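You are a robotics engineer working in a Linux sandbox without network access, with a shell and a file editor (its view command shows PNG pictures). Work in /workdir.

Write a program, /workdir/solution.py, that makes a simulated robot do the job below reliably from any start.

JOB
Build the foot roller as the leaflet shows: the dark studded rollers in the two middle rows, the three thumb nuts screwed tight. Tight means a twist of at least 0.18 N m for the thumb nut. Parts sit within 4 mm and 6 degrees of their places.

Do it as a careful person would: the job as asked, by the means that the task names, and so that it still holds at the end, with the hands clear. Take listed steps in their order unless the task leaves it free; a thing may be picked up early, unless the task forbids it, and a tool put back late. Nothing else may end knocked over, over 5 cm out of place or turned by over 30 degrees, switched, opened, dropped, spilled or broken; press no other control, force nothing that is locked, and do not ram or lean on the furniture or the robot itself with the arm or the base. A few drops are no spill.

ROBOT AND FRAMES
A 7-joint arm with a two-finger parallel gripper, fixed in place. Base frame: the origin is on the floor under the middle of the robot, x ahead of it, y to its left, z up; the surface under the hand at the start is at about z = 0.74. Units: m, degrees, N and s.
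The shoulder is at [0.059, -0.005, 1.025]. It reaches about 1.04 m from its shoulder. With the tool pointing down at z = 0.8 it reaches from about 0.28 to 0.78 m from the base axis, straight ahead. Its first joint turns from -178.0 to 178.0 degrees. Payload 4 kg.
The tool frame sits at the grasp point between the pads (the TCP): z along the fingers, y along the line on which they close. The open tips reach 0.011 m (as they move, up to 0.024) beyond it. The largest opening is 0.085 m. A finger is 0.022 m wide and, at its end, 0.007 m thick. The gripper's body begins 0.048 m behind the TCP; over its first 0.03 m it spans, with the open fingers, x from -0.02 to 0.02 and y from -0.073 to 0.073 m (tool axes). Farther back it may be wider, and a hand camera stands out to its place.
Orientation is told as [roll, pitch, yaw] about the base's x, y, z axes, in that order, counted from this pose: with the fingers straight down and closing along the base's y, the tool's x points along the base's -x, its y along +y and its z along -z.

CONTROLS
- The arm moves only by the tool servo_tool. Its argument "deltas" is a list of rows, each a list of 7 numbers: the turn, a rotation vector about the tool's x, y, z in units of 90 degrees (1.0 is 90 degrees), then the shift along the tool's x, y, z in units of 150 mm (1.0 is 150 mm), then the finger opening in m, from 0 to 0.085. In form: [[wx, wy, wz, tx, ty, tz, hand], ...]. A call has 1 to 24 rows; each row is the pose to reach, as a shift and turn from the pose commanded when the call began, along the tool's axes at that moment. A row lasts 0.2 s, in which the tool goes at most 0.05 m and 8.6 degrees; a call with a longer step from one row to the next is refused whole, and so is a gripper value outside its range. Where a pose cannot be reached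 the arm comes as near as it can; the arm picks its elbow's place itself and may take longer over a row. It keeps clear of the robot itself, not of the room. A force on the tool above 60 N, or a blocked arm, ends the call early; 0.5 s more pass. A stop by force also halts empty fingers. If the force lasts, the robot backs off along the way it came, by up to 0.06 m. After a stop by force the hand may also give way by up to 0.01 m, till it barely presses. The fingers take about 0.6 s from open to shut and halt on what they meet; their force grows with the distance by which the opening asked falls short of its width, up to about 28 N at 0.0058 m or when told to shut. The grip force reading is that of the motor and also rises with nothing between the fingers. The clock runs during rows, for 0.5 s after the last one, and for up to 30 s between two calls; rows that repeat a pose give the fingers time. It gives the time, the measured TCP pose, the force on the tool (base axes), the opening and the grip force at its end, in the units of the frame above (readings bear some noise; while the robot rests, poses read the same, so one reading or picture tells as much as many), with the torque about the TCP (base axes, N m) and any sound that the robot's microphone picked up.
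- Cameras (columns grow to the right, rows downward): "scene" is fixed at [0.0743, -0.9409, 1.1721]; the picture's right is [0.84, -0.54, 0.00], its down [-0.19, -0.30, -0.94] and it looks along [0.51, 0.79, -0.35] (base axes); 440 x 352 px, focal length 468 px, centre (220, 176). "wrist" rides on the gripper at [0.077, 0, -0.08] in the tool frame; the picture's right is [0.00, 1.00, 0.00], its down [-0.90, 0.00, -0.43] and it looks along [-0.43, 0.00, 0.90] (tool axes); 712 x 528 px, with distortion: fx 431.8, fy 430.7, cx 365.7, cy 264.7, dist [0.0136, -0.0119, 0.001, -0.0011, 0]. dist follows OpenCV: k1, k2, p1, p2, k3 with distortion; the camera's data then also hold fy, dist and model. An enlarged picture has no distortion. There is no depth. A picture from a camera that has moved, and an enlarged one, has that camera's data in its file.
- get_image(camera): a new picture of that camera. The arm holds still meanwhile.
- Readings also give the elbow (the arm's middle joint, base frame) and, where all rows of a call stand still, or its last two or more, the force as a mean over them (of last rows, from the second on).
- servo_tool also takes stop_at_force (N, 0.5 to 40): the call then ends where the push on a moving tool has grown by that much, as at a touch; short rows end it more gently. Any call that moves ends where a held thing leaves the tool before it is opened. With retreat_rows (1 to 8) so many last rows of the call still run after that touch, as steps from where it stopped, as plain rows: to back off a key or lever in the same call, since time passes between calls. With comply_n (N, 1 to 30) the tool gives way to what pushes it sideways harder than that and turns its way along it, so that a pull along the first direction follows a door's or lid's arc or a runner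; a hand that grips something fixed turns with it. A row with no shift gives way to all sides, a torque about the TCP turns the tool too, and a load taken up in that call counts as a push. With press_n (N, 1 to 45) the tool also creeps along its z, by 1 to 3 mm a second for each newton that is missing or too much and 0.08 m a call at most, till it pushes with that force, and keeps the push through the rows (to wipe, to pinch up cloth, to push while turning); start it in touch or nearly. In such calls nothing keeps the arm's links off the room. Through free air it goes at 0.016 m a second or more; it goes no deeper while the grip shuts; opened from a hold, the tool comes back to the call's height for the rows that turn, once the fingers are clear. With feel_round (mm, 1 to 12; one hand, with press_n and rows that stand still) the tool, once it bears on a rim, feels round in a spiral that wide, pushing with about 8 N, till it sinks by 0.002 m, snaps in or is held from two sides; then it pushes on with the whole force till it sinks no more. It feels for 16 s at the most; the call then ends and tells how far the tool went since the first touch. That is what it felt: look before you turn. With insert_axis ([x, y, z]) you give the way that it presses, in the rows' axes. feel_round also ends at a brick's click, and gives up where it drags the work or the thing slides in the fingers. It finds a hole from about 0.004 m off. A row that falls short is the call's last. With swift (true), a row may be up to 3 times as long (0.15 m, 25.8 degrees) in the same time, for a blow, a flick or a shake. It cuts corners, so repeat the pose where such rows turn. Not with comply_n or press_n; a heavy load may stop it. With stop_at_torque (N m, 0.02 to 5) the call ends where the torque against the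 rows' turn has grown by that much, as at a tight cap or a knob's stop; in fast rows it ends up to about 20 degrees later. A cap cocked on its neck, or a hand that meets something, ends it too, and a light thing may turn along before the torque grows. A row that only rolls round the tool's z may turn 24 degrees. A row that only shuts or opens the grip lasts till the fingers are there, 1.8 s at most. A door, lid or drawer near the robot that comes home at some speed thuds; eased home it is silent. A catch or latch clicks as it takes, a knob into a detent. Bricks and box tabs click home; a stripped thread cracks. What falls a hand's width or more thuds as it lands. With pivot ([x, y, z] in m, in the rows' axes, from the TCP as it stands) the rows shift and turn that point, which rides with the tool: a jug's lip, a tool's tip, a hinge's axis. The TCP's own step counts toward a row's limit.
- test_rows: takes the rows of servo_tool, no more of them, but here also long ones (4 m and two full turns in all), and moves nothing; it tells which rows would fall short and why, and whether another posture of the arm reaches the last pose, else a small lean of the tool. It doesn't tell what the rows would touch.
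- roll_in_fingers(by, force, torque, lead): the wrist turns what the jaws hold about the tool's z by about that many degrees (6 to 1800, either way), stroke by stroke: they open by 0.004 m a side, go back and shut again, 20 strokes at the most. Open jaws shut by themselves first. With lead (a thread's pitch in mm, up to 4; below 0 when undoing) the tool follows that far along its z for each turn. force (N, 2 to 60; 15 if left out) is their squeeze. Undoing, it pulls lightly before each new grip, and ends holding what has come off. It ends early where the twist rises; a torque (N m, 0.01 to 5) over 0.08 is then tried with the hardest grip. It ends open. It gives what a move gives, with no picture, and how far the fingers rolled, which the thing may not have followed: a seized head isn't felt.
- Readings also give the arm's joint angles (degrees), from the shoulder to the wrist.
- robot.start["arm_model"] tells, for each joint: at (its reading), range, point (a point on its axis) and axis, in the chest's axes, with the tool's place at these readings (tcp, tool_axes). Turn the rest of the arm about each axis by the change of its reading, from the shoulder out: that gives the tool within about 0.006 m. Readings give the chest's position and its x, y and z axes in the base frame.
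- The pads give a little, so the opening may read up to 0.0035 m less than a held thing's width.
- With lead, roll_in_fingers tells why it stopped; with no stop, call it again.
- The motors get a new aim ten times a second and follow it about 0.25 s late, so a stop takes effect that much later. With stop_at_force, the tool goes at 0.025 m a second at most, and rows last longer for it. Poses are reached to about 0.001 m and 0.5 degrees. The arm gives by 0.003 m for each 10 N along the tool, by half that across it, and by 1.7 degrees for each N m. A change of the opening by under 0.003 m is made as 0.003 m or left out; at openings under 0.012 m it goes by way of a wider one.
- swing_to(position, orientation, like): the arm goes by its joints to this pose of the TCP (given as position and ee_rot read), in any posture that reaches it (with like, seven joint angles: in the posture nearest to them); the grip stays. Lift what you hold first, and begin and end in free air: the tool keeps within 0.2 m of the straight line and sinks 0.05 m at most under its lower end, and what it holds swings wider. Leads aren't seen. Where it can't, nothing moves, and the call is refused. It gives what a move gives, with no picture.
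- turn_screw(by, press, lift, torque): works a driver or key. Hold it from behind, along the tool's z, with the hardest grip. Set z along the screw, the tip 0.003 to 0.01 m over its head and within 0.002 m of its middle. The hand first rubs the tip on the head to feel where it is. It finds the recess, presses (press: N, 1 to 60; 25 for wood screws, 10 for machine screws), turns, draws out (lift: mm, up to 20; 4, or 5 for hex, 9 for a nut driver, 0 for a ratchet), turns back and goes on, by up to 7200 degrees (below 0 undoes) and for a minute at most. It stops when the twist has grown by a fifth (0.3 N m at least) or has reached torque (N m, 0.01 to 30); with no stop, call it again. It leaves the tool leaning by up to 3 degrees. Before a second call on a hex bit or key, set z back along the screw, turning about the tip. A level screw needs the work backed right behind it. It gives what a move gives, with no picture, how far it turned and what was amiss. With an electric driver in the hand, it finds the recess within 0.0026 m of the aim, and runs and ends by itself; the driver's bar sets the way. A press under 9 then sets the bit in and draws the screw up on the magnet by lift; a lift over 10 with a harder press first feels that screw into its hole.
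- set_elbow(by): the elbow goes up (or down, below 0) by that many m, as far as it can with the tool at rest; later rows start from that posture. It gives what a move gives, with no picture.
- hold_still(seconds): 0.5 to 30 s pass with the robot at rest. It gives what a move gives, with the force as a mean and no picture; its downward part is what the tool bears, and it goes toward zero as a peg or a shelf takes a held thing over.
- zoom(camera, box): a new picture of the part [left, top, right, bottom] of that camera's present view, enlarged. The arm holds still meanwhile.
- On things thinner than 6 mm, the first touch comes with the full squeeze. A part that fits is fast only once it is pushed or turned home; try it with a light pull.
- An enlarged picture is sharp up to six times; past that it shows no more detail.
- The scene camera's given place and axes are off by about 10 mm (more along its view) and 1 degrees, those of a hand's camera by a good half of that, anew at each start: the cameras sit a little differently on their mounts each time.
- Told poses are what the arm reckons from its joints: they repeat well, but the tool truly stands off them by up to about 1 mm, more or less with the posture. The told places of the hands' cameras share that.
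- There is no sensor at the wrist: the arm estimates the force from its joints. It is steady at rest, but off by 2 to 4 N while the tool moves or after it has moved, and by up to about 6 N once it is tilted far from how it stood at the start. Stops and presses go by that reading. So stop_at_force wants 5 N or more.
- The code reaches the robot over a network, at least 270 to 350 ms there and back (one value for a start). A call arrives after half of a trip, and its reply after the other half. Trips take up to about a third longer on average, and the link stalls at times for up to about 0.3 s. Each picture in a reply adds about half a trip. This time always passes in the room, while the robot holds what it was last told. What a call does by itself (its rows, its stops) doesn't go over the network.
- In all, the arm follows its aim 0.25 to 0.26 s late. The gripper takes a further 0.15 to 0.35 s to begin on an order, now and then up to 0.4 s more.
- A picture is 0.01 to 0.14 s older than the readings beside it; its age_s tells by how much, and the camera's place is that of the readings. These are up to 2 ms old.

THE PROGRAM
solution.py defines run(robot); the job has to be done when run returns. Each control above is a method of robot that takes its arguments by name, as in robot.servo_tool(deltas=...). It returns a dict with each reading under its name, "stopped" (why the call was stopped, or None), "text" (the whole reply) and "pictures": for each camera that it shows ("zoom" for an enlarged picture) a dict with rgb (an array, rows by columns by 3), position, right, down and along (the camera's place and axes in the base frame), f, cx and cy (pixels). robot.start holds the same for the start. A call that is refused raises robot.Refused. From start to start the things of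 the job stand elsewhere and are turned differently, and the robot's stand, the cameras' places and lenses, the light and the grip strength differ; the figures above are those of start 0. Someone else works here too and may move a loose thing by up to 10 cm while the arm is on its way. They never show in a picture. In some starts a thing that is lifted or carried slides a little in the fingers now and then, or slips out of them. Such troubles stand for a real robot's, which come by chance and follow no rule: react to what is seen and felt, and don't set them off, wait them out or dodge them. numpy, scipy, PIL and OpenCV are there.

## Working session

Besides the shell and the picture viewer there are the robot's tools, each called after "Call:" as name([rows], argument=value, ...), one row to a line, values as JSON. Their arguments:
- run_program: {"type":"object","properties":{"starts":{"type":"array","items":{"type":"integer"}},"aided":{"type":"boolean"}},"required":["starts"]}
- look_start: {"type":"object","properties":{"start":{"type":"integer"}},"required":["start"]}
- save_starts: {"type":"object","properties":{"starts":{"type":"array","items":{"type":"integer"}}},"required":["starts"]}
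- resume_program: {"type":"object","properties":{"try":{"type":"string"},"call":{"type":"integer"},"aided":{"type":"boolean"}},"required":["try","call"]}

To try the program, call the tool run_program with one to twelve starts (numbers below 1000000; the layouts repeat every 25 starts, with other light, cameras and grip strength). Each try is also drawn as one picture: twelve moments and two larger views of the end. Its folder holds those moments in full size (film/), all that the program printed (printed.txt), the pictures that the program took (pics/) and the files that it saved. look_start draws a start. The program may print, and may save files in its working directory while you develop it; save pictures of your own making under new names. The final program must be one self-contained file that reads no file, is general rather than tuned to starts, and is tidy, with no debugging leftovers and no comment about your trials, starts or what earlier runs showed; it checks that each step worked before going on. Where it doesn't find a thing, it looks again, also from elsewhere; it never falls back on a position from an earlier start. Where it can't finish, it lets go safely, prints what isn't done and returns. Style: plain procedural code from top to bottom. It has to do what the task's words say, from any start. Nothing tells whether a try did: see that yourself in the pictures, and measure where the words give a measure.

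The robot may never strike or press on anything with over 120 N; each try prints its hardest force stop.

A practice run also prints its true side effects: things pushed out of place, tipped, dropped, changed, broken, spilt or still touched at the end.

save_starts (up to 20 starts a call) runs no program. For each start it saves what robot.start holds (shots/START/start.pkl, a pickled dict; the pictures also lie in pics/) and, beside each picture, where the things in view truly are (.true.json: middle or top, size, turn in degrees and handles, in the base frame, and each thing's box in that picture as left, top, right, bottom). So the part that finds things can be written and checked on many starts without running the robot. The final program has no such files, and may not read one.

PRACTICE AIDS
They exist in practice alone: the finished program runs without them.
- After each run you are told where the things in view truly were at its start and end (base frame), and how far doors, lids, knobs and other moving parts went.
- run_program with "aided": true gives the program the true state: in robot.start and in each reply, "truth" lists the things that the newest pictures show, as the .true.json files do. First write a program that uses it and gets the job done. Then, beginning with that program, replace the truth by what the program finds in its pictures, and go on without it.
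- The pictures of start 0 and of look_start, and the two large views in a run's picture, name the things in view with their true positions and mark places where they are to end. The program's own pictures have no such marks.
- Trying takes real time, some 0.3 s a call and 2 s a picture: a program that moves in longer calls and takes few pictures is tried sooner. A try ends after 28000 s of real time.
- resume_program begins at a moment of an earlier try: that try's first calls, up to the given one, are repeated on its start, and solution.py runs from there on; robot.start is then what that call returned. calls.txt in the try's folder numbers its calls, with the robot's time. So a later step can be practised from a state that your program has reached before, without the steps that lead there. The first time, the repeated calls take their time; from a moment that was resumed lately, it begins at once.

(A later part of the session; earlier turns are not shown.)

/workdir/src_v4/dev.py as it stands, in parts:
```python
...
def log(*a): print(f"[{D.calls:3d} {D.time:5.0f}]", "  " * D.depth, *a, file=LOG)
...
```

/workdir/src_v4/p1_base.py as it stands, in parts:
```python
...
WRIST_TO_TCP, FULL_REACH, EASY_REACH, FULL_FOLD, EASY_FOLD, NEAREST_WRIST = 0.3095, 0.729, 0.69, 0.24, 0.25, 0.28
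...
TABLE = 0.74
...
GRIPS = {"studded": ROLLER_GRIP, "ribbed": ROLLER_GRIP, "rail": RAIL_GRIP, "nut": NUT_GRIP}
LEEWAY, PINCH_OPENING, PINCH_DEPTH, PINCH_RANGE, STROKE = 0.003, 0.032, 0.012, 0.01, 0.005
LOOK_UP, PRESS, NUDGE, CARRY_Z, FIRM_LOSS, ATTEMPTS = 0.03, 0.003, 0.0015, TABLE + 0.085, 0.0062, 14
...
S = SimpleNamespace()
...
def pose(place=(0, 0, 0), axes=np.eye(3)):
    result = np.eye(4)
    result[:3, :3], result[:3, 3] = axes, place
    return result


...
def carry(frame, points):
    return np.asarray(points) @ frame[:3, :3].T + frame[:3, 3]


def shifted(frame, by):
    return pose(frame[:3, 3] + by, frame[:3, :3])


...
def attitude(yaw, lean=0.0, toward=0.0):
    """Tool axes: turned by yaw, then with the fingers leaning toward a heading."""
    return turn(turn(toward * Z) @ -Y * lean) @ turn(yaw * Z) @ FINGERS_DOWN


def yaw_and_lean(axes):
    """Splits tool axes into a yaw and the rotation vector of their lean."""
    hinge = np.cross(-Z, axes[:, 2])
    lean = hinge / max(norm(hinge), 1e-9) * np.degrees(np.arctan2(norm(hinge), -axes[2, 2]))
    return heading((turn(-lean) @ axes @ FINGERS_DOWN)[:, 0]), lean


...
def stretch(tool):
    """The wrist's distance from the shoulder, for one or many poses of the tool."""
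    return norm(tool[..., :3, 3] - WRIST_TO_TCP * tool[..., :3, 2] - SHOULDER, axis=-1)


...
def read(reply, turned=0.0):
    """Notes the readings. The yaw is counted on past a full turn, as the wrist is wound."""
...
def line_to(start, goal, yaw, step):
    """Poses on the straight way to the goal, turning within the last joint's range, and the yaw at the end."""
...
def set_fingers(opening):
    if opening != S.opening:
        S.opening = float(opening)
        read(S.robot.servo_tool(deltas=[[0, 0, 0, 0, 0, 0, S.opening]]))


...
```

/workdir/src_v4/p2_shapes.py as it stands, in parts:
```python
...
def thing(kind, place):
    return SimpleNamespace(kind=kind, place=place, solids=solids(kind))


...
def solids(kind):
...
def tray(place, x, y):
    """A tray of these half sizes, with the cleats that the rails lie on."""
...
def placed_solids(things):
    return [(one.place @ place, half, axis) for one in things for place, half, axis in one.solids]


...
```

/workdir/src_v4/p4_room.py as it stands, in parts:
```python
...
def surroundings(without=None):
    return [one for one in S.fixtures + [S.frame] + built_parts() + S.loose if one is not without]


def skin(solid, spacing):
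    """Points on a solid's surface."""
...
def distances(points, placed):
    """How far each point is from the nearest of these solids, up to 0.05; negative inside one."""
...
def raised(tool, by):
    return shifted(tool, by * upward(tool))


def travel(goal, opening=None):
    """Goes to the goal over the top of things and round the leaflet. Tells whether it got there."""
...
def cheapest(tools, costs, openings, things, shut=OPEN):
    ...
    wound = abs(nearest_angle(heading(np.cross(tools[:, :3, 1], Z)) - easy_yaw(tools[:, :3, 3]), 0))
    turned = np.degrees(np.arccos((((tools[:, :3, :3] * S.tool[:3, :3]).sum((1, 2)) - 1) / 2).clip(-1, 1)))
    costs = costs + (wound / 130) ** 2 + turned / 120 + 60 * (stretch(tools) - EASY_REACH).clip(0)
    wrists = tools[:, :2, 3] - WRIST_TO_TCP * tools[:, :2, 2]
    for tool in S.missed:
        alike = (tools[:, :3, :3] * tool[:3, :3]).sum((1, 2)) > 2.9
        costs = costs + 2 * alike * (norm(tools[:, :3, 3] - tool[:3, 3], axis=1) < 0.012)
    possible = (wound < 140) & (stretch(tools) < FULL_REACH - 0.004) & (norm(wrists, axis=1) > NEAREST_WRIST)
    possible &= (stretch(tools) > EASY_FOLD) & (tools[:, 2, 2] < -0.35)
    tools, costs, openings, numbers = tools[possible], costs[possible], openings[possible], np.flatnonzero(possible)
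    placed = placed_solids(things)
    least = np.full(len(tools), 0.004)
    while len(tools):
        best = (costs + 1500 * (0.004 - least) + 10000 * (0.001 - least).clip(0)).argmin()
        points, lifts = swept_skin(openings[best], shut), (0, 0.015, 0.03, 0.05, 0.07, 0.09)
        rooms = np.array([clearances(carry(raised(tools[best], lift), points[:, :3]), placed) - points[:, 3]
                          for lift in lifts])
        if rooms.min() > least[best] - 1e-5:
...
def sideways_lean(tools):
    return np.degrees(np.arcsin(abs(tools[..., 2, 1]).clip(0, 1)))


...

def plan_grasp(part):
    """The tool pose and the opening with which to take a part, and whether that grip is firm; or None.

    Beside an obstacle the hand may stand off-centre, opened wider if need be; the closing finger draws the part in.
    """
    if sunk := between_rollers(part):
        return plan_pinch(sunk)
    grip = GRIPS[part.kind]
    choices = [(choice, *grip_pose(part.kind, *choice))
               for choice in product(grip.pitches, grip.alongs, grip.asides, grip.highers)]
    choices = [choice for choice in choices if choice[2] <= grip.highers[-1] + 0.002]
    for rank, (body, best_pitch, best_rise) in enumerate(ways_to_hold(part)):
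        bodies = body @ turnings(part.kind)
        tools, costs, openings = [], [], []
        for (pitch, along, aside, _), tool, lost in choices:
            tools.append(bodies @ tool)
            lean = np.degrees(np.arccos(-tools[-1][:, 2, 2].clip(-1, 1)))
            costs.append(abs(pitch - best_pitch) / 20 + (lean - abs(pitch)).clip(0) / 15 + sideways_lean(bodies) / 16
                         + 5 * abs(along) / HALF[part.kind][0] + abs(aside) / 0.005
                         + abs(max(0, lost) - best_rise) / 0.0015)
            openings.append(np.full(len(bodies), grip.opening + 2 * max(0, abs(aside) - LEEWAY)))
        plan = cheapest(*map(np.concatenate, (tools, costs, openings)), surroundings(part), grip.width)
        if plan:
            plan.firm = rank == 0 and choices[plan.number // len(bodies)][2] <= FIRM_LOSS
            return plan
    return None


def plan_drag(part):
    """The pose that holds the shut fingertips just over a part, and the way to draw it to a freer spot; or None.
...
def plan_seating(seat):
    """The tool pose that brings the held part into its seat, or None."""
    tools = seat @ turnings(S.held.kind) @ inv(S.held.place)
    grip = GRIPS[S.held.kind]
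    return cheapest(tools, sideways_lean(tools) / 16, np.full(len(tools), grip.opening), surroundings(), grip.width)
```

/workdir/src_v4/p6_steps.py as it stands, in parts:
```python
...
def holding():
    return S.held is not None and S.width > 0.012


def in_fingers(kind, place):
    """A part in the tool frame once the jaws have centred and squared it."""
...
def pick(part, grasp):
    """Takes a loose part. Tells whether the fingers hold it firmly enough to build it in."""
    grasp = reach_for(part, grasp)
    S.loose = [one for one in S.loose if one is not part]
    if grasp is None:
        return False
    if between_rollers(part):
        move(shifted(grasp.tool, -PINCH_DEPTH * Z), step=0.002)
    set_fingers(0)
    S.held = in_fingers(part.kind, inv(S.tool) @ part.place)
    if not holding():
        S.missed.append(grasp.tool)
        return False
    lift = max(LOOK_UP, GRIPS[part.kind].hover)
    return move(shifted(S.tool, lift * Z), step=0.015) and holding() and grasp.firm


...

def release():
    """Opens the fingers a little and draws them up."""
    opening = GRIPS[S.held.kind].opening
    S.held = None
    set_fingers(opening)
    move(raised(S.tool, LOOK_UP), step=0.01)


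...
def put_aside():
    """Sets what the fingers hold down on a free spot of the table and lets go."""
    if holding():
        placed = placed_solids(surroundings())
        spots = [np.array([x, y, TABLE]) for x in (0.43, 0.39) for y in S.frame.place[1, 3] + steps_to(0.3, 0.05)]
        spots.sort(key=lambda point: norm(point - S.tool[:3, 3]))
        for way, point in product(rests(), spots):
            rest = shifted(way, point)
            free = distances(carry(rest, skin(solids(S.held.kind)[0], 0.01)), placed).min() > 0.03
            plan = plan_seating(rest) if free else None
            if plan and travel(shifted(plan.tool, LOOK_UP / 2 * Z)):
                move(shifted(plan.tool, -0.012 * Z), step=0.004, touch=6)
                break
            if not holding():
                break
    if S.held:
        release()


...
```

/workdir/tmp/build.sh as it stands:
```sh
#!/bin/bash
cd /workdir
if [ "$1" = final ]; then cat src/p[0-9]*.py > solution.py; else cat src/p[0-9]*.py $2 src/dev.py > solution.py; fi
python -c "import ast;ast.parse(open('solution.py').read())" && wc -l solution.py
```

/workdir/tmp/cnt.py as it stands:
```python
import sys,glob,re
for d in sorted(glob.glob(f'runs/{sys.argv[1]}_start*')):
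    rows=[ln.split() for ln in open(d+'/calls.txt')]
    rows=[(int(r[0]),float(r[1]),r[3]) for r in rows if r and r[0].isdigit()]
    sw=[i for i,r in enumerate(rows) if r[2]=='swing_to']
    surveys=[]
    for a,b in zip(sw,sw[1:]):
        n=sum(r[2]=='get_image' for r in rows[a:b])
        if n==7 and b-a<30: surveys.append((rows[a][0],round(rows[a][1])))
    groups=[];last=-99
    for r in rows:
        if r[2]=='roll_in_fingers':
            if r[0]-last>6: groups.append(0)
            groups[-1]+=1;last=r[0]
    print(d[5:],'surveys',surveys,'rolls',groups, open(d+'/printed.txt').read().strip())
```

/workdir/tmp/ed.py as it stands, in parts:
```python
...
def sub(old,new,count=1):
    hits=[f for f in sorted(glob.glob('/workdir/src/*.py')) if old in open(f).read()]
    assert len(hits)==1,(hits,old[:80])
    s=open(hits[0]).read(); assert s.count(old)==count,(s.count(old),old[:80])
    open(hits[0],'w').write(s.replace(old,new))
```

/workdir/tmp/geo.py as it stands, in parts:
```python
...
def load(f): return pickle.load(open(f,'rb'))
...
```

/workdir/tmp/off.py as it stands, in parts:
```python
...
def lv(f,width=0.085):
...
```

View /workdir/runs/047_start220/film.png

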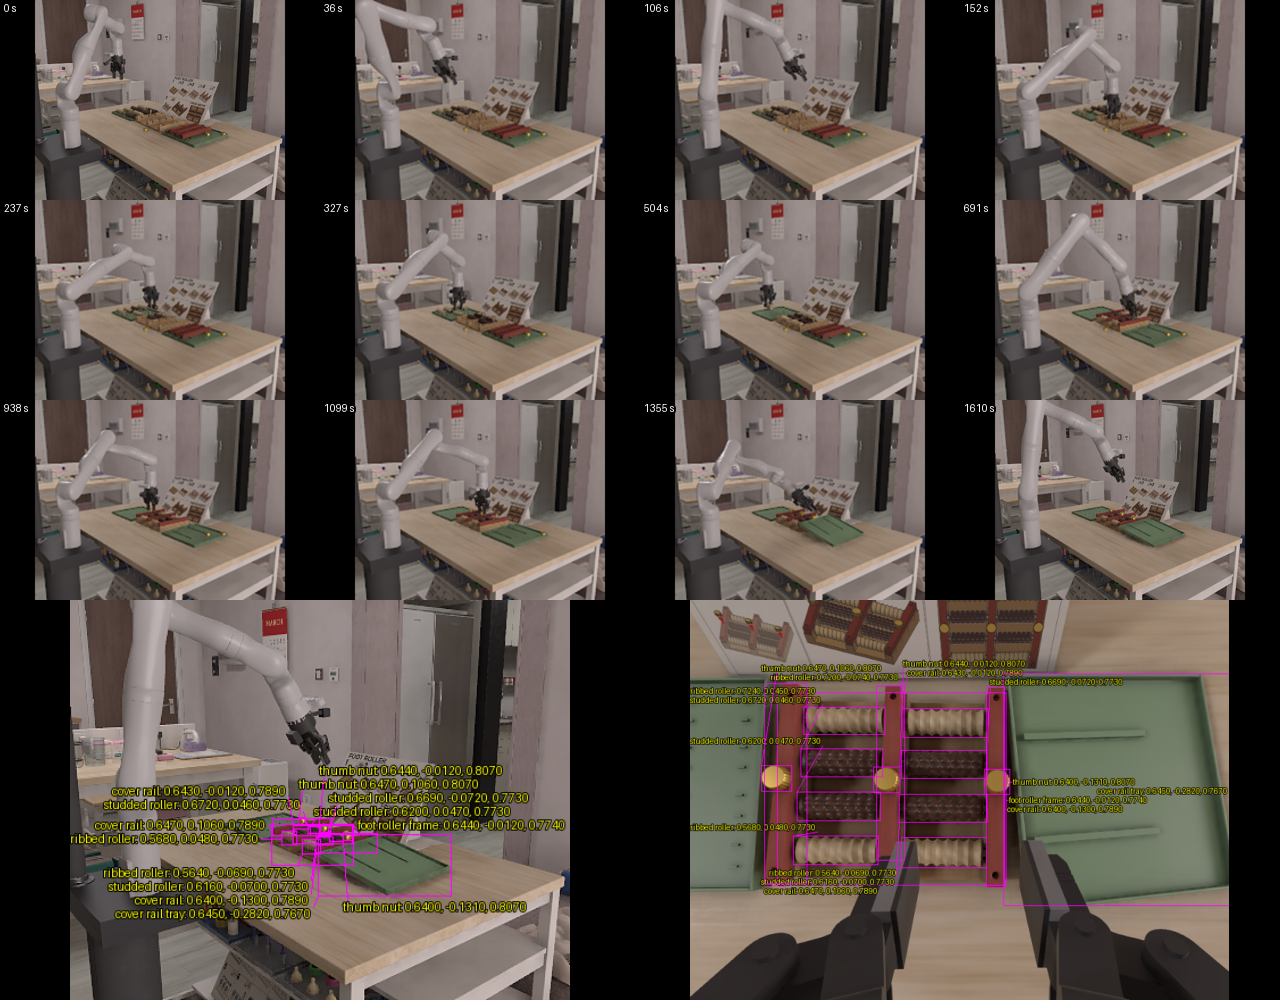

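```bash
cd /workdir && python tmp/cnt.py 047; ls runs/047_start220/film; awk '$4=="get_image"{printf "%s(%s) ",$1,$2}' runs/047_start220/calls.txt
```

```text
047_start218 surveys [(2, 8)] rolls [5, 5, 5] The foot roller is built.
047_start219 surveys [(2, 8)] rolls [8, 9, 9] The foot roller is built.
047_start220 surveys [(2, 8)] rolls [5, 5, 5] The foot roller is built.
047_start221 surveys [(2, 10)] rolls [5, 5, 5] The foot roller is built.
047_start222 surveys [(2, 11), (181, 370), (270, 559)] rolls [5, 6, 5] The foot roller is built.
047_start223 surveys [(2, 10), (314, 584)] rolls [5, 5, 5] The foot roller is built.
047_start224 surveys [(2, 8), (109, 232), (165, 359), (405, 820)] rolls [5, 5, 5] The foot roller is built.
047_start225 surveys [(2, 10)] rolls [5, 5, 5] The foot roller is built.
047_start226 surveys [(2, 11), (531, 1366)] rolls [5, 7, 5] The foot roller is built.
047_start227 surveys [(2, 8)] rolls [5, 5, 5] The foot roller is built.
047_start228 surveys [(2, 11)] rolls [5, 5, 5] The foot roller is built.
047_start229 surveys [(2, 8)] rolls [5, 5, 5] The foot roller is built.
00_0s.png
01_36s.png
02_106s.png
03_152s.png
04_237s.png
05_327s.png
06_504s.png
07_691s.png
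08_938s.png
09_1099s.png
10_1355s.png
11_1610s.png
5(10.7) 8(15.8) 11(19.9) 15(28.4) 18(32.7) 21(37.7) 24(42.9) 29(54.9) 32(61.8) 35(69.0) 38(76.5) 46(117.7) 62(145.2) 72(161.3) 77(169.9) 93(197.5) 103(213.2) 108(221.8) 122(248.6) 133(265.4) 138(275.2) 148(297.7) 159(314.9) 164(323.9) 180(351.2) 188(364.3) 193(373.7) 209(402.3) 220(418.7) 225(428.2) 242(459.3) 253(476.2) 258(486.0) 275(517.4) 286(534.2) 292(546.5) 308(574.5) 319(592.1) 324(601.7) 337(624.7) 346(640.2) 351(649.4) 367(675.1) 378(692.8) 384(704.0) 399(728.1) 411(746.3) 442(983.1) 447(994.1) 457(1013.8) 469(1031.3) 502(1270.2) 507(1282.0) 522(1312.0) 529(1322.7) 539(1337.5) 556(1369.5) 583(1601.1) 
```

```bash
cd /workdir && python - <<'E'
import glob,os
from PIL import Image, ImageDraw
d='runs/047_start220'
fs=sorted(glob.glob(d+'/pics/*_wrist.png'),key=lambda f:int(os.path.basename(f).split('_')[0]))[1:]
rows=[ln.split() for ln in open(d+'/calls.txt')]
n=[(int(x[0]),x[1]) for x in rows if len(x)>3 and x[3]=='get_image']
sel=[(f,k) for f,k in zip(fs,n) if 507<=k[0]<=556]
sheet=Image.new('RGB',(534*3,396*2))
for i,(f,k) in enumerate(sel):
    im=Image.open(f).convert('RGB').resize((534,396)); ImageDraw.Draw(im).text((4,4),f'call {k[0]} {k[1]}s {os.path.basename(f)}',fill=(255,255,0)); sheet.paste(im,(i%3*534,i//3*396))
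im=Image.open(d+'/film/10_1355s.png').convert('RGB'); print(im.size)
w,h=im.size
sheet.paste(im.crop((int(w*.3),int(h*.3),int(w*.9),int(h*.8))).resize((534,396)),(2*534,396))
sheet.save('tmp/t220.png')
E
sed -n 500,560p runs/047_start220/calls.txt | tr '\n' ';'
```

```text
(640, 400)
500 1268.6 s servo_tool;501 1269.9 s hold_still;502 1270.2 s get_image;503 1273.1 s servo_tool;504 1277.7 s servo_tool;505 1280.4 s servo_tool;506 1281.7 s hold_still;507 1282.0 s get_image;508 1284.2 s servo_tool;509 1285.4 s servo_tool;510 1286.6 s servo_tool;511 1287.9 s servo_tool;512 1290.5 s servo_tool;513 1291.8 s servo_tool;514 1293.0 s servo_tool;515 1294.2 s servo_tool;516 1295.4 s servo_tool;517 1301.2 s servo_tool;518 1303.3 s servo_tool;519 1305.8 s servo_tool;520 1310.4 s servo_tool;521 1311.7 s hold_still;522 1312.0 s get_image;523 1313.8 s servo_tool;524 1316.2 s servo_tool;525 1317.7 s servo_tool;526 1318.9 s servo_tool;527 1321.1 s servo_tool;528 1322.5 s hold_still;529 1322.7 s get_image;530 1324.7 s servo_tool;531 1325.9 s servo_tool;532 1327.3 s servo_tool;533 1328.5 s servo_tool;534 1331.0 s servo_tool;535 1332.4 s servo_tool;536 1333.6 s servo_tool;537 1335.8 s servo_tool;538 1337.1 s hold_still;539 1337.5 s get_image;540 1339.4 s servo_tool;541 1340.6 s servo_tool;542 1341.8 s servo_tool;543 1343.0 s servo_tool;544 1345.6 s servo_tool;545 1347.0 s servo_tool;546 1348.2 s servo_tool;547 1349.8 s servo_tool;548 1351.1 s servo_tool;549 1352.5 s servo_tool;550 1354.7 s servo_tool;551 1357.1 s servo_tool;552 1358.4 s servo_tool;553 1365.0 s swing_to;554 1367.9 s servo_tool;555 1369.2 s hold_still;556 1369.5 s get_image;557 1371.2 s servo_tool;558 1372.4 s servo_tool;559 1373.6 s servo_tool;560 1374.9 s servo_tool;
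```

View /workdir/tmp/t220.png

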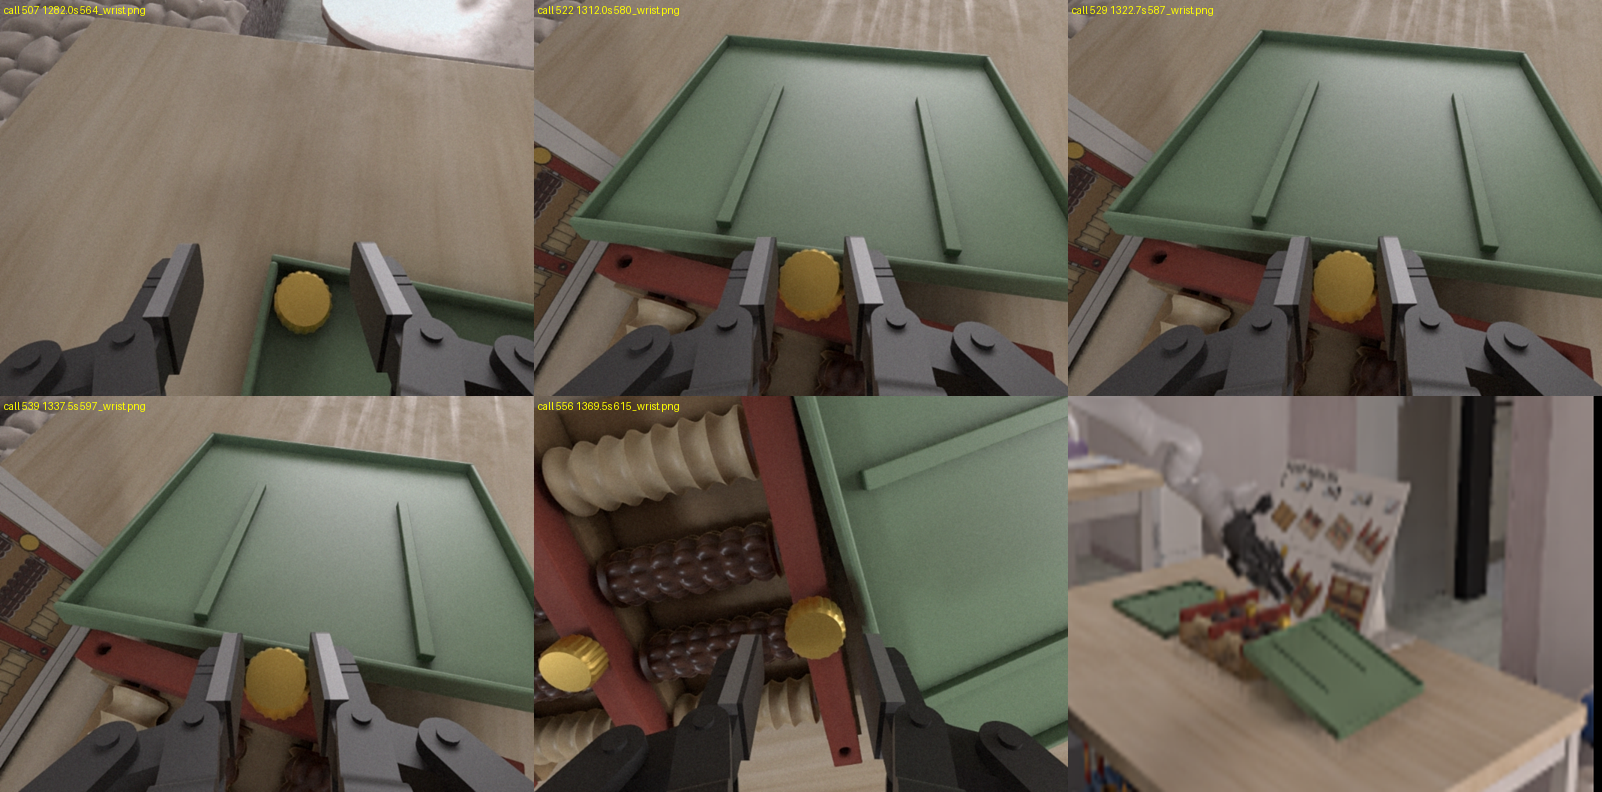

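```bash
cd /workdir && cat tmp/d37.py; cat src/dev.py; python - <<'E'
import re,glob,collections
import numpy as np
w=collections.defaultdict(list)
for f in sorted(glob.glob('/workdir/runs/0[34]*/log.txt')):
    kind=None
    for ln in open(f):
        if m:=re.search(r'--- (\w+)',ln): kind=m[1]
        if m:=re.search(r'pick +(\w+) +w (\S+).*firm (\w+)',ln): w[kind,m[1],m[3]].append((float(m[2]),f.split('/')[3]))
for k in sorted(w):
    v=np.array([a for a,_ in w[k]]); print(k,len(v),np.round(np.percentile(v,[0,1,10,50,90,99,100])*1000,1), sorted(w[k])[-3:])
E
```

```text
# every layout's nuts, with the leaflet a few mm off: is there a grasp, a route in, a seat and a route to it?
exec(open('/workdir/tmp/off.py').read())
import json
from multiprocessing import Pool
def move(goal,step=0.04,touch=None):
    S.yaw=line_to(S.tool,goal,S.yaw,0.04)[1]; S.tool=goal; return True
def set_fingers(o): S.opening=o; S.width=o
lv('/workdir/runs/043_start72/v052.pkl'); B=S.built[:11]; TR=S.fixtures[1:]; F0=S.frame.place[:3,3].copy()
def case(a):
    i,fc,fy,c,dx,dy=a
    S.frame=thing('frame',pose([fc[0],fc[1],TABLE])); S.built=B; S.missed=[]; S.held=None
    S.fixtures=[thing('leaflet',pose([0.88+dx,fy+dy,TABLE]))]+[SimpleNamespace(kind='tray',place=shifted(t.place,(fy+0.1)*Y),solids=t.solids,half=t.half) for t in TR]
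    p=thing('nut',pose([c[0],c[1],c[2]+0.001])); S.loose=[p]
    S.tool=pose([fc[0],fc[1],0.86],attitude(170)); S.yaw=170; S.opening=S.width=0.036
    g=plan_grasp(p)
    if not g:
        d=plan_drag(p); 
        if not d: return 'NONE'
        S.width=S.opening=0.0085
        return f'drag{sideways_lean(d.tool):.0f}'+('' if travel(shifted(d.tool,LOOK_UP*Z),0.0085) else '!route')
    if not travel(raised(g.tool,LOOK_UP),g.opening): return 'ROUTE'
    S.loose=[]; S.tool=g.tool; S.width=0.0256; S.held=in_fingers('nut',inv(S.tool)@p.place); S.tool=shifted(S.tool,LOOK_UP*Z)
    if not g.firm: return 'n'
    pl=plan_seating(S.frame.place@pose([0,-0.119,0.0735]))
    if not pl: return 'SEAT'
    return 'F' if travel(shifted(pl.tool,0.024*Z)) else 'CARRY'
jobs=[]
for i in range(25):
    T=json.load(open(f'shots/{i}/pics/000_scene.true.json'))['things']
    L=[t for t in T if 'leaflet' in t['name']]; F=[t for t in T if 'frame' in t['name']][0]
    fy=L[0]['centre'][1] if L else round(F['centre'][1]/0.05)*0.05
    for t in T:
        if 'nut' in t['name'] and t['centre'][0]>0.78 and t['centre'][1]-fy+0.21>-0.08:
            jobs+= [(i,F['centre'],fy,t['centre'],dx,dy) for dx,dy in ((0,0),(-0.003,-0.003),(0.003,0.003),(0.003,-0.003))]
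t=time.time()
with Pool(2) as P: R=P.map(case,jobs)
for k in range(0,len(jobs),4): print(jobs[k][0],jobs[k][3][:2],R[k:k+4])
print(time.time()-t)


# ================================================================ development wrapper (not in the final program)
import pickle, time, traceback
np.set_printoptions(precision=1, suppress=True, linewidth=200)
LOG = open("log.txt", "w", buffering=1)
D = SimpleNamespace(n=0, calls=0, time=0, truth=None, depth=0, notes=[])
def log(*a): print(f"[{D.calls:3d} {D.time:5.0f}]", "  " * D.depth, *a, file=LOG)
def _rel(a, b):
    d = inv(a) @ b
    return np.r_[d[:3, 3] * 1000, Rotation.from_matrix(d[:3, :3]).as_rotvec(degrees=True)]
def _tool(t):
    y, l = yaw_and_lean(t[:3, :3])
    return f"{t[:3,3]*1000} y{y:.0f} l{norm(l):.0f}"
def _true(kind, p):
    T = [t for t in D.truth or [] if kind in t["name"] and "leaflet" not in t["name"]]
    if not T: return ""
    t = min(T, key=lambda t: norm(np.array(t["centre"]) - p))
    return f"err {(p - t['centre'])*1000} (tilt {t['tilt']} yaw {t['yaw']})"
class Spy:
    def __init__(s, r): s.r, s.start = r, r.start; s.Refused = r.Refused
    def __getattr__(s, name):
        def call(**k):
            D.calls += 1
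            r = globals()["stress"](s.r, k) if name == "servo_tool" and "stress" in globals() else getattr(s.r, name)(**k)
            D.time = r.get("time_s", D.time)
            if name == "get_image":
                D.n += 1; D.truth = r.get("truth")
                p = dict(r["pictures"]["wrist"]); p["jpg"] = cv2.imencode(".png", p.pop("rgb"))[1]
                st = {k: v for k, v in vars(S).items() if k != "robot"}
                pickle.dump(dict(p, tool=S.tool, width=S.width, truth=D.truth, state=st), open(f"v{D.n:03d}.pkl", "wb"))
            if name == "servo_tool" and len(k["deltas"]) == 3 and abs(norm(k["deltas"][-1][3:6]) * 0.15 - PRESS) < 1e-5: log("press", r["force"], r["position"])
            if name == "roll_in_fingers": log("roll:", r["stopped"], r.get("fingers rolled"), r["position"], r["torque"], r["gripper_width"], repr(r["text"][-160:]) if not r.get("fingers rolled") else "")
            elif r.get("stopped"): log("STOP", name, r["stopped"][8:42], r["position"], r["force"], r["gripper_width"])
            if "sound" in r and r["sound"]: log("SOUND", r["sound"]); D.notes.append(f"sound@{D.calls}")
            return r
        return call
def _wrap(name, after=None, before=None, quiet=False):
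    f = globals()[name]
    def g(*a, **k):
        if before: before(*a, **k)
        D.depth += 1; t = time.process_time()
        r = f(*a, **k)
        D.depth -= 1; t = time.process_time() - t
        if r is False or r is None and name.startswith("plan"): D.notes.append(f"{name}@{D.calls}")
        if not quiet or not r: log(name, r if isinstance(r, (bool, np.bool_)) or r is None else "", after(r, *a, **k) if after else "", f"cpu{t:.0f}" if t > 4 else "")
        return r
    globals()[name] = g
_fit = fit
def fit(*a, **k):
    r = _fit(*a, **k); D.fits = getattr(D, "fits", [])[-3:] + [r]; return r
_wrap("survey", lambda r, *a: f"v{D.n} missing {[missing(k) for k in GRIPS]} least merit {min([p.merit for p in S.loose], default=0):.2f}")
_wrap("calibrate", lambda r, *a: f"off {np.round(np.multiply(S.offsets, 100))} mount {S.mount[:3,3]*1000} frame {S.frame and S.frame.place[:2,3]*1000}")
_wrap("plan_grasp", lambda r, p: r and f"{_tool(r.tool)} open {r.opening:.3f} stretch {stretch(r.tool):.3f}", quiet=True)
def _desc(p):
    ax = p.place[:3, 2 if p.kind == "nut" else 0]
    return f"{p.kind[:3]}{p.place[:3,3]*1000} ax{(ax*100).round()} zz{p.place[2,2]:.2f} m{p.match:.2f}/{p.merit:.2f} {_true(p.kind, p.place[:3,3])}"
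def _e(*a): D.l0 = list(S.loose)
_wrap("examine", lambda r, k, p: f"v{D.n} at {p[:2]*1000} -> " + " | ".join(_desc(q) for q in S.loose if not any(q is o for o in D.l0)), _e)
_wrap("take_stock", lambda r, k, *a: f"missing {[missing(k) for k in GRIPS]}")
_wrap("put_aside", lambda r: _tool(S.tool))
_wrap("travel", lambda r, g, *a: f"{_tool(g)} at {_tool(S.tool)}", quiet=True)
_wrap("see_again", lambda r, p: f"v{D.n} {p.place[:3,3]*1000} {_true(p.kind, p.place[:3,3])} tool {_tool(S.tool)} j{S.joints.round()}")
def _b(v): D.h0 = S.held.place.copy()
_wrap("see_held", lambda r, v: f"v{D.n} slid {_rel(D.h0, S.held.place)} m {D.fits[-2].match:.2f}/{D.fits[-1].match:.2f} {_true(S.held.kind, (v.tool@S.held.place)[:3,3])}", _b)
def _c(v, *a): D.f0 = S.frame.place.copy()
_wrap("see_frame", lambda r, v, *a: f"v{D.n} {_rel(D.f0, S.frame.place)} m {D.fits[-2].match:.2f}/{D.fits[-1].match:.2f} {_true('frame', S.frame.place[:3,3]+0.0345*Z)}", _c)
_wrap("pick", lambda r, p, g: f"w {S.width} {_tool(S.tool)} firm {g.firm}", quiet=True)
_wrap("insert", lambda r, s: f"{_tool(S.tool)} j{S.joints.round()} off {(carry(inv(S.frame.place@s), (S.tool@S.held.place)[:3,3]))*1000 if S.held else ''}")
_wrap("sits_right", lambda r, k, s: f"{_rel(S.frame.place@s, D.fits[-1].place)} m {D.fits[-1].match:.2f} {_true(k, (S.frame.place@s)[:3,3])}")
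_wrap("tighten")
_wrap("plan_drag", lambda r, p: r and f"{_tool(r.tool)} way {r.way*1000}")
_wrap("drag", lambda r, p: _tool(S.tool))
_wrap("build_in", None, lambda s: log("---", s[0].kind, s[0].seat[:3,3]*1000), quiet=True)
_run = run
def _resume(robot):
    p = pickle.load(open(RESUME, "rb")); S.offsets = 0; S.arm = pickle.load(open("/workdir/shots/0/start.pkl", "rb"))["arm_model"]; vars(S).update(p["state"]); S.robot = robot; S.undone = []; S.missed = []
    read(robot.hold_still(seconds=0.5))
    steps = [SimpleNamespace(kind=kind, seat=pose(place, turn(yaw * Z))) for kind, place, yaw in STEPS]
    steps = [s for s in steps if not any(b.kind == s.kind and near(b.seat, s.seat, 0.001, 1) for b in S.built)]
    S.held = None
    take_stock(steps[0].kind, S.tool[:3, 3], 0)
    if globals().get("ONLY_KIND"): steps = [s for s in steps if s.kind == steps[0].kind]
    print("left:", [s.kind for s in work_through(steps)], S.undone); rise()
def run(robot):
    try: (_resume if "RESUME" in globals() else _run)(Spy(robot))
    except Exception: log(traceback.format_exc()); print(traceback.format_exc()[-600:])
    print("notes:", " ".join(D.notes)[:300], "| pics", D.n, "calls", D.calls, "cpu", round(time.process_time()))
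('nut', 'False', 'False') 54 [ 0.   0.   0.  25.2 36.3 52.  60.5] [(0.0364, '035_start41'), (0.0444, '035_start41'), (0.0605, '040_start61')]
('nut', 'False', 'True') 20 [ 0.   0.   0.  35.9 55.9 56.2 56.2] [(0.0559, '043_start72'), (0.0562, '043_start72'), (0.0562, '043_start72')]
('rail', 'False', 'False') 24 [ 0.   0.   0.  20.1 29.2 29.6 29.6] [(0.0292, '040_start64'), (0.0296, '035_start41'), (0.0296, '040_start41')]
('rail', 'False', 'True') 3 [0. 0. 0. 0. 0. 0. 0.] [(0.0, '035_start40'), (0.0, '036_start55'), (0.0, '043_start68')]
('ribbed', 'False', 'True') 3 [ 6.7  6.9  8.5 15.7 36.8 41.6 42.1] [(0.0067, '036_start49'), (0.0157, '046_start216'), (0.0421, '036_start57')]
('studded', 'False', 'True') 2 [0. 0. 0. 0. 0. 0. 0.] [(0.0, '036_start55'), (0.0, '040_start65')]
```

```bash
cd /workdir && cat tmp/off.py; timeout 500 python - <<'E'
import glob,pickle,collections
import numpy as np
w=collections.defaultdict(list)
for d in sorted(glob.glob('/workdir/runs/03[5-9]_*')+glob.glob('/workdir/runs/04*')):
    for f in sorted(glob.glob(d+'/v*.pkl')):
        try: p=pickle.load(open(f,'rb'))
        except Exception as e: continue
        h=p['state'].get('held')
        if h is not None: w[h.kind].append((p['width'],f[14:]))
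for k in sorted(w):
    v=np.array([a for a,_ in w[k]]); print(k,len(v),np.round(np.percentile(v,[0,1,10,50,90,99,100])*1000,1), sorted(w[k])[-4:])
E
cat runs/047_start220/pics/580_wrist.json | head -c 900
```

```text
import pickle,glob,time,sys,os
exec(''.join(open(f).read() for f in sorted(glob.glob('/workdir/src/p[0-9]*.py'))))
np.set_printoptions(precision=2,suppress=True,linewidth=200)
NOM=np.array([[0,1,0],[-0.9023,0,-0.4312],[-0.4312,0,0.9023]])
NOMINAL=pose([0.077,0,-0.08],NOM.T)
def mount8():
    x=np.r_[np.array([-5.3,3.5,-5.6])/1000,np.radians([-0.41,-0.22,0.48])]
    return pose(NOMINAL[:3,3]+NOM.T@x[:3],(Rotation.from_rotvec(x[3:]).as_matrix()@NOM).T)
S.arm=pickle.load(open('/workdir/shots/0/start.pkl','rb'))['arm_model'];S.reply=None;S.mount=NOMINAL;S.built=[];S.missed=[];S.palettes={};S.doubt=0.001
def lv(f,width=0.085):
    p=pickle.load(open(f,'rb'))
    if 'jpg' in p: p['rgb']=cv2.imdecode(p['jpg'],1)
    if 'state' in p: vars(S).update(p['state'])
    S.tool=p['tool'] if 'tool' in p else pose(p['p'],p['R']);S.width=p.get('width',width)
    if 'state' in p and 'reply' not in p['state']:
        S.offsets=0
        S.reply={'position':S.tool[:3,3],'ee_rot':Rotation.from_matrix(S.tool[:3,:3]@FINGERS_DOWN).as_euler('xyz',degrees=True),'joint angles':S.joints,'chest position':[0,0,1.025],'chest axes':np.eye(3)}
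    v=develop(p);v.p=p;return v
def kind_of(n):
    return {'frame':'frame','rail':'rail','nut':'nut','leaflet':'leaflet'}.get(n.split()[-1],n.split()[0])
def true_things(T):
    out=[]
    for t in T:
        k=kind_of(t['name']);c=np.array(t['centre'],float)
        if k=='frame': out.append(thing(k,pose([c[0],c[1],TABLE],turn(Z*(t['yaw']+90)))))
        elif k=='rail': out.append(thing(k,pose(c,turn(Z*(t['yaw']+90)))))
        elif k=='leaflet': out.append(thing(k,pose(c,turn(Z*(t['yaw']+90))@turn(Y*30))))
        elif k in HALF: out.append(thing(k,pose(c,turn(Z*t['yaw']))))
    return out
def draw(v,items,scale=2,others=(),gain=1.0):
    im=np.clip(v.image[:,:,::-1]*115*gain,0,255).astype(np.uint8)
    im=cv2.resize(im,None,fx=scale,fy=scale,interpolation=2)
    for it in items:
        e,_=seen_edges(v,it.kind,it.place,[o for o in others if o is not it])
        if not len(e):continue
        px,w=traced(v,e,it.place)
        for p,d in zip(px,w):
            q=(p+0.5)*scale-0.5
            cv2.line(im,tuple(np.rint((q-d*1.5)*16).astype(int)),tuple(np.rint((q+d*1.5)*16).astype(int)),(255,255,0),1,cv2.LINE_AA,4)
    return im
def rel(a,b):
    d=inv(a)@b
    return np.r_[d[:3,3]*1000,Rotation.from_matrix(d[:3,:3]).as_rotvec(degrees=True)]
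nut 191 [25.1 25.1 25.2 25.5 26.  26.  26.1] [(0.026, '046_start216/v090.pkl'), (0.026, '046_start216/v105.pkl'), (0.0261, '036_start56/v047.pkl'), (0.0261, '036_start56/v048.pkl')]
rail 128 [17.8 17.8 17.9 18.  18.1 18.1 20.1] [(0.0181, '044_start138/v037.pkl'), (0.0181, '044_start138/v040.pkl'), (0.0181, '044_start138/v043.pkl'), (0.0201, '035_start45/v049.pkl')]
ribbed 161 [31.1 31.1 31.1 31.2 31.4 31.8 32. ] [(0.0317, '040_start61/v034.pkl'), (0.0317, '044_start122/v031.pkl'), (0.0319, '035_start45/v029.pkl'), (0.032, '036_start57/v039.pkl')]
studded 163 [31.1 31.1 31.1 31.2 31.4 31.7 31.7] [(0.0317, '035_start43/v017.pkl'), (0.0317, '043_start88/v016.pkl'), (0.0317, '043_start88/v022.pkl'), (0.0317, '044_start122/v013.pkl')]
{"position": [0.6326, -0.0977, 0.9648], "right": [-0.9728, -0.2317, -0.0007], "down": [-0.1999, 0.841, -0.5028], "along": [0.1171, -0.4889, -0.8644], "f": 431.8, "cx": 365.7, "cy": 264.7, "fy": 430.7, "dist": [0.0136, -0.0119, 0.001, -0.0011, 0], "model": "radial", "age_s": 0.033}
```

```bash
cd /workdir && cat tmp/ed.py && cat > tmp/e.py <<'E'
exec(open('/workdir/tmp/ed.py').read())
sub('''    possible &= (stretch(tools) > EASY_FOLD) & (tools[:, 2, 2] < -0.35)
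''','''    possible &= (stretch(tools) > EASY_FOLD) & (tools[:, 2, 2] < -0.35) & np.isfinite(costs)
''')
sub('''def plan_grasp(part):
''','''def runs_into_something(part, ways):
    """For each of these shifts, whether the part would meet another thing, such as a tray's rim, on the way."""
    points, placed = carry(part.place, skin(part.solids[0], 0.003)), placed_solids(surroundings(part))
    allowed = distances(points, placed).clip(None, 0) - 0.0007
    return np.array([any((distances(points + share * way, placed) < allowed).any() for share in (0.5, 1))
                     for way in ways])


def plan_grasp(part):
''')
sub('''        tools, costs, openings = [], [], []
''','''        blocked = {aside: abs(aside) > LEEWAY and runs_into_something(part, aside * bodies[:, :3, 1])
                   for aside in grip.asides}
        tools, costs, openings = [], [], []
''')
sub('''                         + abs(max(0, lost) - best_rise) / 0.0015)
''','''                         + abs(max(0, lost) - best_rise) / 0.0015 + np.where(blocked[aside], np.inf, 0))
''')
sub('''    if not holding():
        S.missed.append(grasp.tool)
        return False
    lift =''','''    caught_more = grasp.firm and S.width > GRIPS[part.kind].width + 0.003
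    if caught_more or not holding():
        S.missed.append(grasp.tool)
        release(grasp.opening)
        return False
    lift =''')
sub('''def release():
    """Opens the fingers a little and draws them up."""
    opening = GRIPS[S.held.kind].opening
    S.held = None
    set_fingers(opening)
''','''def release(opening):
    """Opens the fingers that far and draws them up."""
    S.held = None
    set_fingers(opening)
''')
sub('''    if S.held:
        release()
''','''    if S.held:
        release(GRIPS[S.held.kind].opening)
''')
sub('''        release()
        if kind != "nut":''','''        release(GRIPS[kind].opening)
        if kind != "nut":''')
E
python tmp/e.py && diff -r src_v4 src; grep -n "release" src/stress*.py src/dev.py; python - <<'E'
import json
for i in range(25):
    T=json.load(open(f'/workdir/shots/{i}/pics/000_scene.true.json'))['things']
    print(i,[(t['name'][:12],t['centre'][:2],t['yaw'],t.get('size')) for t in T if 'tray' in t['name'] and 'rail' in t['name']],[t['centre'] for t in T if 'nut' in t['name'] and t['centre'][2]>0.751])
E
```

```text
import sys,glob
def sub(old,new,count=1):
    hits=[f for f in sorted(glob.glob('/workdir/src/*.py')) if old in open(f).read()]
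    assert len(hits)==1,(hits,old[:80])
    s=open(hits[0]).read(); assert s.count(old)==count,(s.count(old),old[:80])
    open(hits[0],'w').write(s.replace(old,new))
diff -r src_v4/p4_room.py src/p4_room.py
131c131
<     possible &= (stretch(tools) > EASY_FOLD) & (tools[:, 2, 2] < -0.35)
---
>     possible &= (stretch(tools) > EASY_FOLD) & (tools[:, 2, 2] < -0.35) & np.isfinite(costs)
218a219,226
> def runs_into_something(part, ways):
>     """For each of these shifts, whether the part would meet another thing, such as a tray's rim, on the way."""
>     points, placed = carry(part.place, skin(part.solids[0], 0.003)), placed_solids(surroundings(part))
>     allowed = distances(points, placed).clip(None, 0) - 0.0007
>     return np.array([any((distances(points + share * way, placed) < allowed).any() for share in (0.5, 1))
>                      for way in ways])
> 
> 
231a240,241
>         blocked = {aside: abs(aside) > LEEWAY and runs_into_something(part, aside * bodies[:, :3, 1])
>                    for aside in grip.asides}
238c248
<                          + abs(max(0, lost) - best_rise) / 0.0015)
---
>                          + abs(max(0, lost) - best_rise) / 0.0015 + np.where(blocked[aside], np.inf, 0))
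diff -r src_v4/p6_steps.py src/p6_steps.py
74c74,75
<     if not holding():
---
>     caught_more = grasp.firm and S.width > GRIPS[part.kind].width + 0.003
>     if caught_more or not holding():
75a77
>         release(grasp.opening)
101,103c103,104
< def release():
<     """Opens the fingers a little and draws them up."""
<     opening = GRIPS[S.held.kind].opening
---
> def release(opening):
>     """Opens the fingers that far and draws them up."""
243c244
<         release()
---
>         release(GRIPS[S.held.kind].opening)
266c267
<         release()
---
>         release(GRIPS[kind].opening)
0 [] [[0.724, -0.451, 0.754]]
1 [] []
2 [] []
3 [] []
4 [] []
5 [('cover rail t', [0.645, -0.39], -90.0, [0.26, 0.27, 0.016])] []
6 [] [[0.57, -0.341, 0.755]]
7 [('cover rail t', [0.645, -0.44], -90.0, [0.26, 0.27, 0.016])] [[0.687, -0.521, 0.754], [0.758, -0.529, 0.754]]
8 [] [[0.726, -0.489, 0.754]]
9 [] []
10 [] [[0.523, -0.48, 0.754]]
11 [] []
12 [('cover rail t', [0.645, -0.39], -90.0, [0.26, 0.27, 0.016])] [[0.671, -0.453, 0.754]]
13 [] []
14 [] [[0.636, -0.603, 0.754]]
15 [] []
16 [] [[0.668, -0.446, 0.754], [0.75, -0.452, 0.754]]
17 [] [[0.625, -0.246, 0.754]]
18 [('cover rail t', [0.645, -0.39], -90.0, [0.26, 0.27, 0.016])] []
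19 [] []
20 [] [[0.697, -0.351, 0.754], [0.771, -0.401, 0.754]]
21 [] []
22 [('cover rail t', [0.645, -0.39], -90.0, [0.26, 0.27, 0.016])] []
23 [] []
24 [] [[0.755, -0.476, 0.754]]
```

```bash
cd /workdir && nproc && cat > tmp/d38.py <<'E'
exec(open('/workdir/tmp/off.py').read())
from multiprocessing import Pool
def move(goal,step=0.04,touch=None):
    S.yaw=line_to(S.tool,goal,S.yaw,0.04)[1]; S.tool=goal; return True
def set_fingers(o): S.opening=o; S.width=o
lv('/workdir/runs/043_start72/v052.pkl'); B=S.built[:11]; print([t.half for t in S.fixtures[1:]])
real=runs_into_something
def case(a):
    global runs_into_something
    ox,fy,c,new=a
    runs_into_something=real if new else (lambda p,w: np.zeros(len(w),bool))
    S.frame=thing('frame',pose([0.64+ox,fy,TABLE])); S.built=B; S.missed=[]; S.held=None
    T=tray(pose([0.645+ox,fy-0.29,TABLE]),0.135,0.13)
    S.fixtures=[thing('leaflet',pose([0.88+ox,fy,TABLE])),T]
    p=thing('nut',pose([T.place[0,3]+c[0],T.place[1,3]+c[1],0.7553])); S.loose=[p]
    S.tool=pose([0.64,fy,0.86],attitude(170)); S.yaw=170; S.opening=S.width=0.036
    g=plan_grasp(p)
    if not g:
        d=plan_drag(p)
        if not d: return 'NONE'
        S.width=S.opening=0.0085
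        return f'drag{sideways_lean(d.tool):.0f}'+('' if travel(shifted(d.tool,LOOK_UP*Z),0.0085) else '!route')
    a=-carry(inv(g.tool),p.place[:3,3])[1]
    tag=f"a{a*1000:.0f}l{norm(yaw_and_lean(g.tool[:3,:3])[1]):.0f}"+('*HIT' if abs(a)>0.004 and real(p,[a*g.tool[:3,1]])[0] else '')
    if not travel(raised(g.tool,LOOK_UP),g.opening): return 'ROUTE'
    S.loose=[]; S.tool=g.tool; S.width=0.0256; S.held=in_fingers('nut',inv(S.tool)@p.place); S.tool=shifted(S.tool,LOOK_UP*Z)
    if not g.firm: return 'n'+tag
    pl=plan_seating(S.frame.place@pose([0,-0.119,0.0735]))
    if not pl: return 'SEAT'
    return ('F' if travel(shifted(pl.tool,0.024*Z)) else 'CARRY')+tag
C=[(0.01,-0.002,(0.116+dx,-0.1095+dy)) for dx in (-0.002,0,0.001) for dy in (-0.002,0,0.002)]
C+=[(0,-0.15,(0.113,-0.089)),(0,-0.05,(0.105,-0.112)),(0,-0.1,(0.110,-0.086)),(0,-0.2,(-0.009,-0.113)),(0,-0.1,(-0.122,-0.09))]
C+=[(0,fy,c) for fy in (-0.05,-0.2) for c in [(0.116,-0.111),(-0.116,-0.111),(0.116,0.111),(-0.116,0.111),(0.116,0),(-0.116,0),(0,-0.111),(0,0.111),(0.108,-0.103),(0.079,0),(-0.079,-0.11)]]
jobs=[(*c,new) for c in C for new in (0,1)]
t=time.time()
with Pool(4) as P: R=P.map(case,jobs,1)
for k in range(0,len(jobs),2): print(jobs[k][:2],np.round(np.array(jobs[k][2])*1000),R[k:k+2])
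print(time.time()-t)
E
timeout 560 python tmp/d38.py
```

```text
2
[array([0.13, 0.13]), array([0.14, 0.13])]
(0.01, -0.002) [ 114. -112.] ['Fa13l56*HIT', 'na-0l46']
(0.01, -0.002) [ 114. -110.] ['Fa13l56*HIT', 'na0l40']
(0.01, -0.002) [ 114. -108.] ['Fa13l56*HIT', 'na0l24']
(0.01, -0.002) [ 116. -112.] ['Fa13l56*HIT', 'na-0l46']
(0.01, -0.002) [ 116. -110.] ['Fa13l56*HIT', 'na-0l46']
(0.01, -0.002) [ 116. -108.] ['Fa-13l56*HIT', 'na0l40']
(0.01, -0.002) [ 117. -112.] ['Fa13l56*HIT', 'na-0l46']
(0.01, -0.002) [ 117. -110.] ['Fa13l56*HIT', 'na-0l46']
(0.01, -0.002) [ 117. -108.] ['Fa-13l56*HIT', 'na0l40']
(0, -0.15) [113. -89.] ['Fa-0l46', 'Fa-0l46']
(0, -0.05) [ 105. -112.] ['Fa3l46', 'Fa3l46']
(0, -0.1) [110. -86.] ['Fa0l46', 'Fa0l46']
(0, -0.2) [  -9. -113.] ['Fa-0l46', 'Fa-0l46']
(0, -0.1) [-122.  -90.] ['Fa-0l0', 'Fa-0l0']
(0, -0.05) [ 116. -111.] ['Fa13l56*HIT', 'na0l46']
(0, -0.05) [-116. -111.] ['Fa13l6*HIT', 'na0l0']
(0, -0.05) [116. 111.] ['na-0l8', 'na-0l8']
(0, -0.05) [-116.  111.] ['na-0l0', 'na-0l0']
(0, -0.05) [116.   0.] ['Fa0l46', 'Fa0l46']
(0, -0.05) [-116.    0.] ['Fa-0l8', 'Fa-0l8']
(0, -0.05) [   0. -111.] ['Fa-0l46', 'Fa-0l46']
(0, -0.05) [  0. 111.] ['Fa-0l8', 'Fa-0l8']
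(0, -0.05) [ 108. -103.] ['Fa-0l26', 'Fa-0l26']
(0, -0.05) [79.  0.] ['Fa-0l12', 'Fa-0l12']
(0, -0.05) [ -79. -110.] ['Fa-0l0', 'Fa-0l0']
(0, -0.2) [ 116. -111.] ['Fa13l58*HIT', 'na0l46']
(0, -0.2) [-116. -111.] ['Fa13l56*HIT', 'na0l46']
(0, -0.2) [116. 111.] ['na-0l46', 'na-0l46']
(0, -0.2) [-116.  111.] ['Fa13l6*HIT', 'na0l0']
(0, -0.2) [116.   0.] ['Fa0l46', 'Fa0l46']
(0, -0.2) [-116.    0.] ['Fa-0l8', 'Fa-0l8']
(0, -0.2) [   0. -111.] ['Fa-0l46', 'Fa-0l46']
(0, -0.2) [  0. 111.] ['Fa-0l8', 'Fa-0l8']
(0, -0.2) [ 108. -103.] ['Fa-0l44', 'Fa-0l44']
(0, -0.2) [79.  0.] ['Fa-0l46', 'Fa-0l46']
(0, -0.2) [ -79. -110.] ['Fa0l46', 'Fa0l46']
71.72744679450989
```

```bash
cd /workdir && tmp/build.sh dev && cat > tmp/fl.py <<'E'
# first overview picture against the end: green pixels that changed in the scene film
import sys,glob,cv2,numpy as np
ds=sorted(sum([glob.glob(f'/workdir/runs/{r}_start*') for r in sys.argv[2:]],[]))
tiles=[]
for d in ds:
    fs=sorted(glob.glob(d+'/film/*.png')); a,b=[cv2.imread(f).astype(np.float32) for f in (fs[0],fs[-1])]
    g=cv2.GaussianBlur(a,(0,0),1); m=((g[...,1]>g[...,2]*1.05)&(g[...,1]>g[...,0]*1.05)).astype(np.uint8)
    n,lab,st,_=cv2.connectedComponentsWithStats(cv2.dilate(m,np.ones((45,45),np.uint8)))
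    x,y,w,h=st[1+st[1:,4].argmax(),:4]; cx,cy=x+w//2,y+h//2; s=max(w,int(h*4/3),160)//2+10
    ga,gb=a.mean(2),b.mean(2)
    im=np.dstack([gb,gb,ga]); im=(im*128/np.median(im)).clip(0,255).astype(np.uint8)
    im=cv2.getRectSubPix(im,(2*s,3*s//2),(float(cx),float(cy)-10))
    im=cv2.resize(im,(400,300),interpolation=cv2.INTER_CUBIC); cv2.putText(im,d.split('/')[-1],(4,16),0,0.5,(0,255,255),1); tiles.append(im)
while len(tiles)%4: tiles.append(tiles[0]*0)
cv2.imwrite(sys.argv[1],np.vstack([np.hstack(tiles[i:i+4]) for i in range(0,len(tiles),4)]))
E
python tmp/fl.py tmp/fl45.png 045; python tmp/fl.py tmp/fl47.png 047
```

```text
1693 solution.py
```

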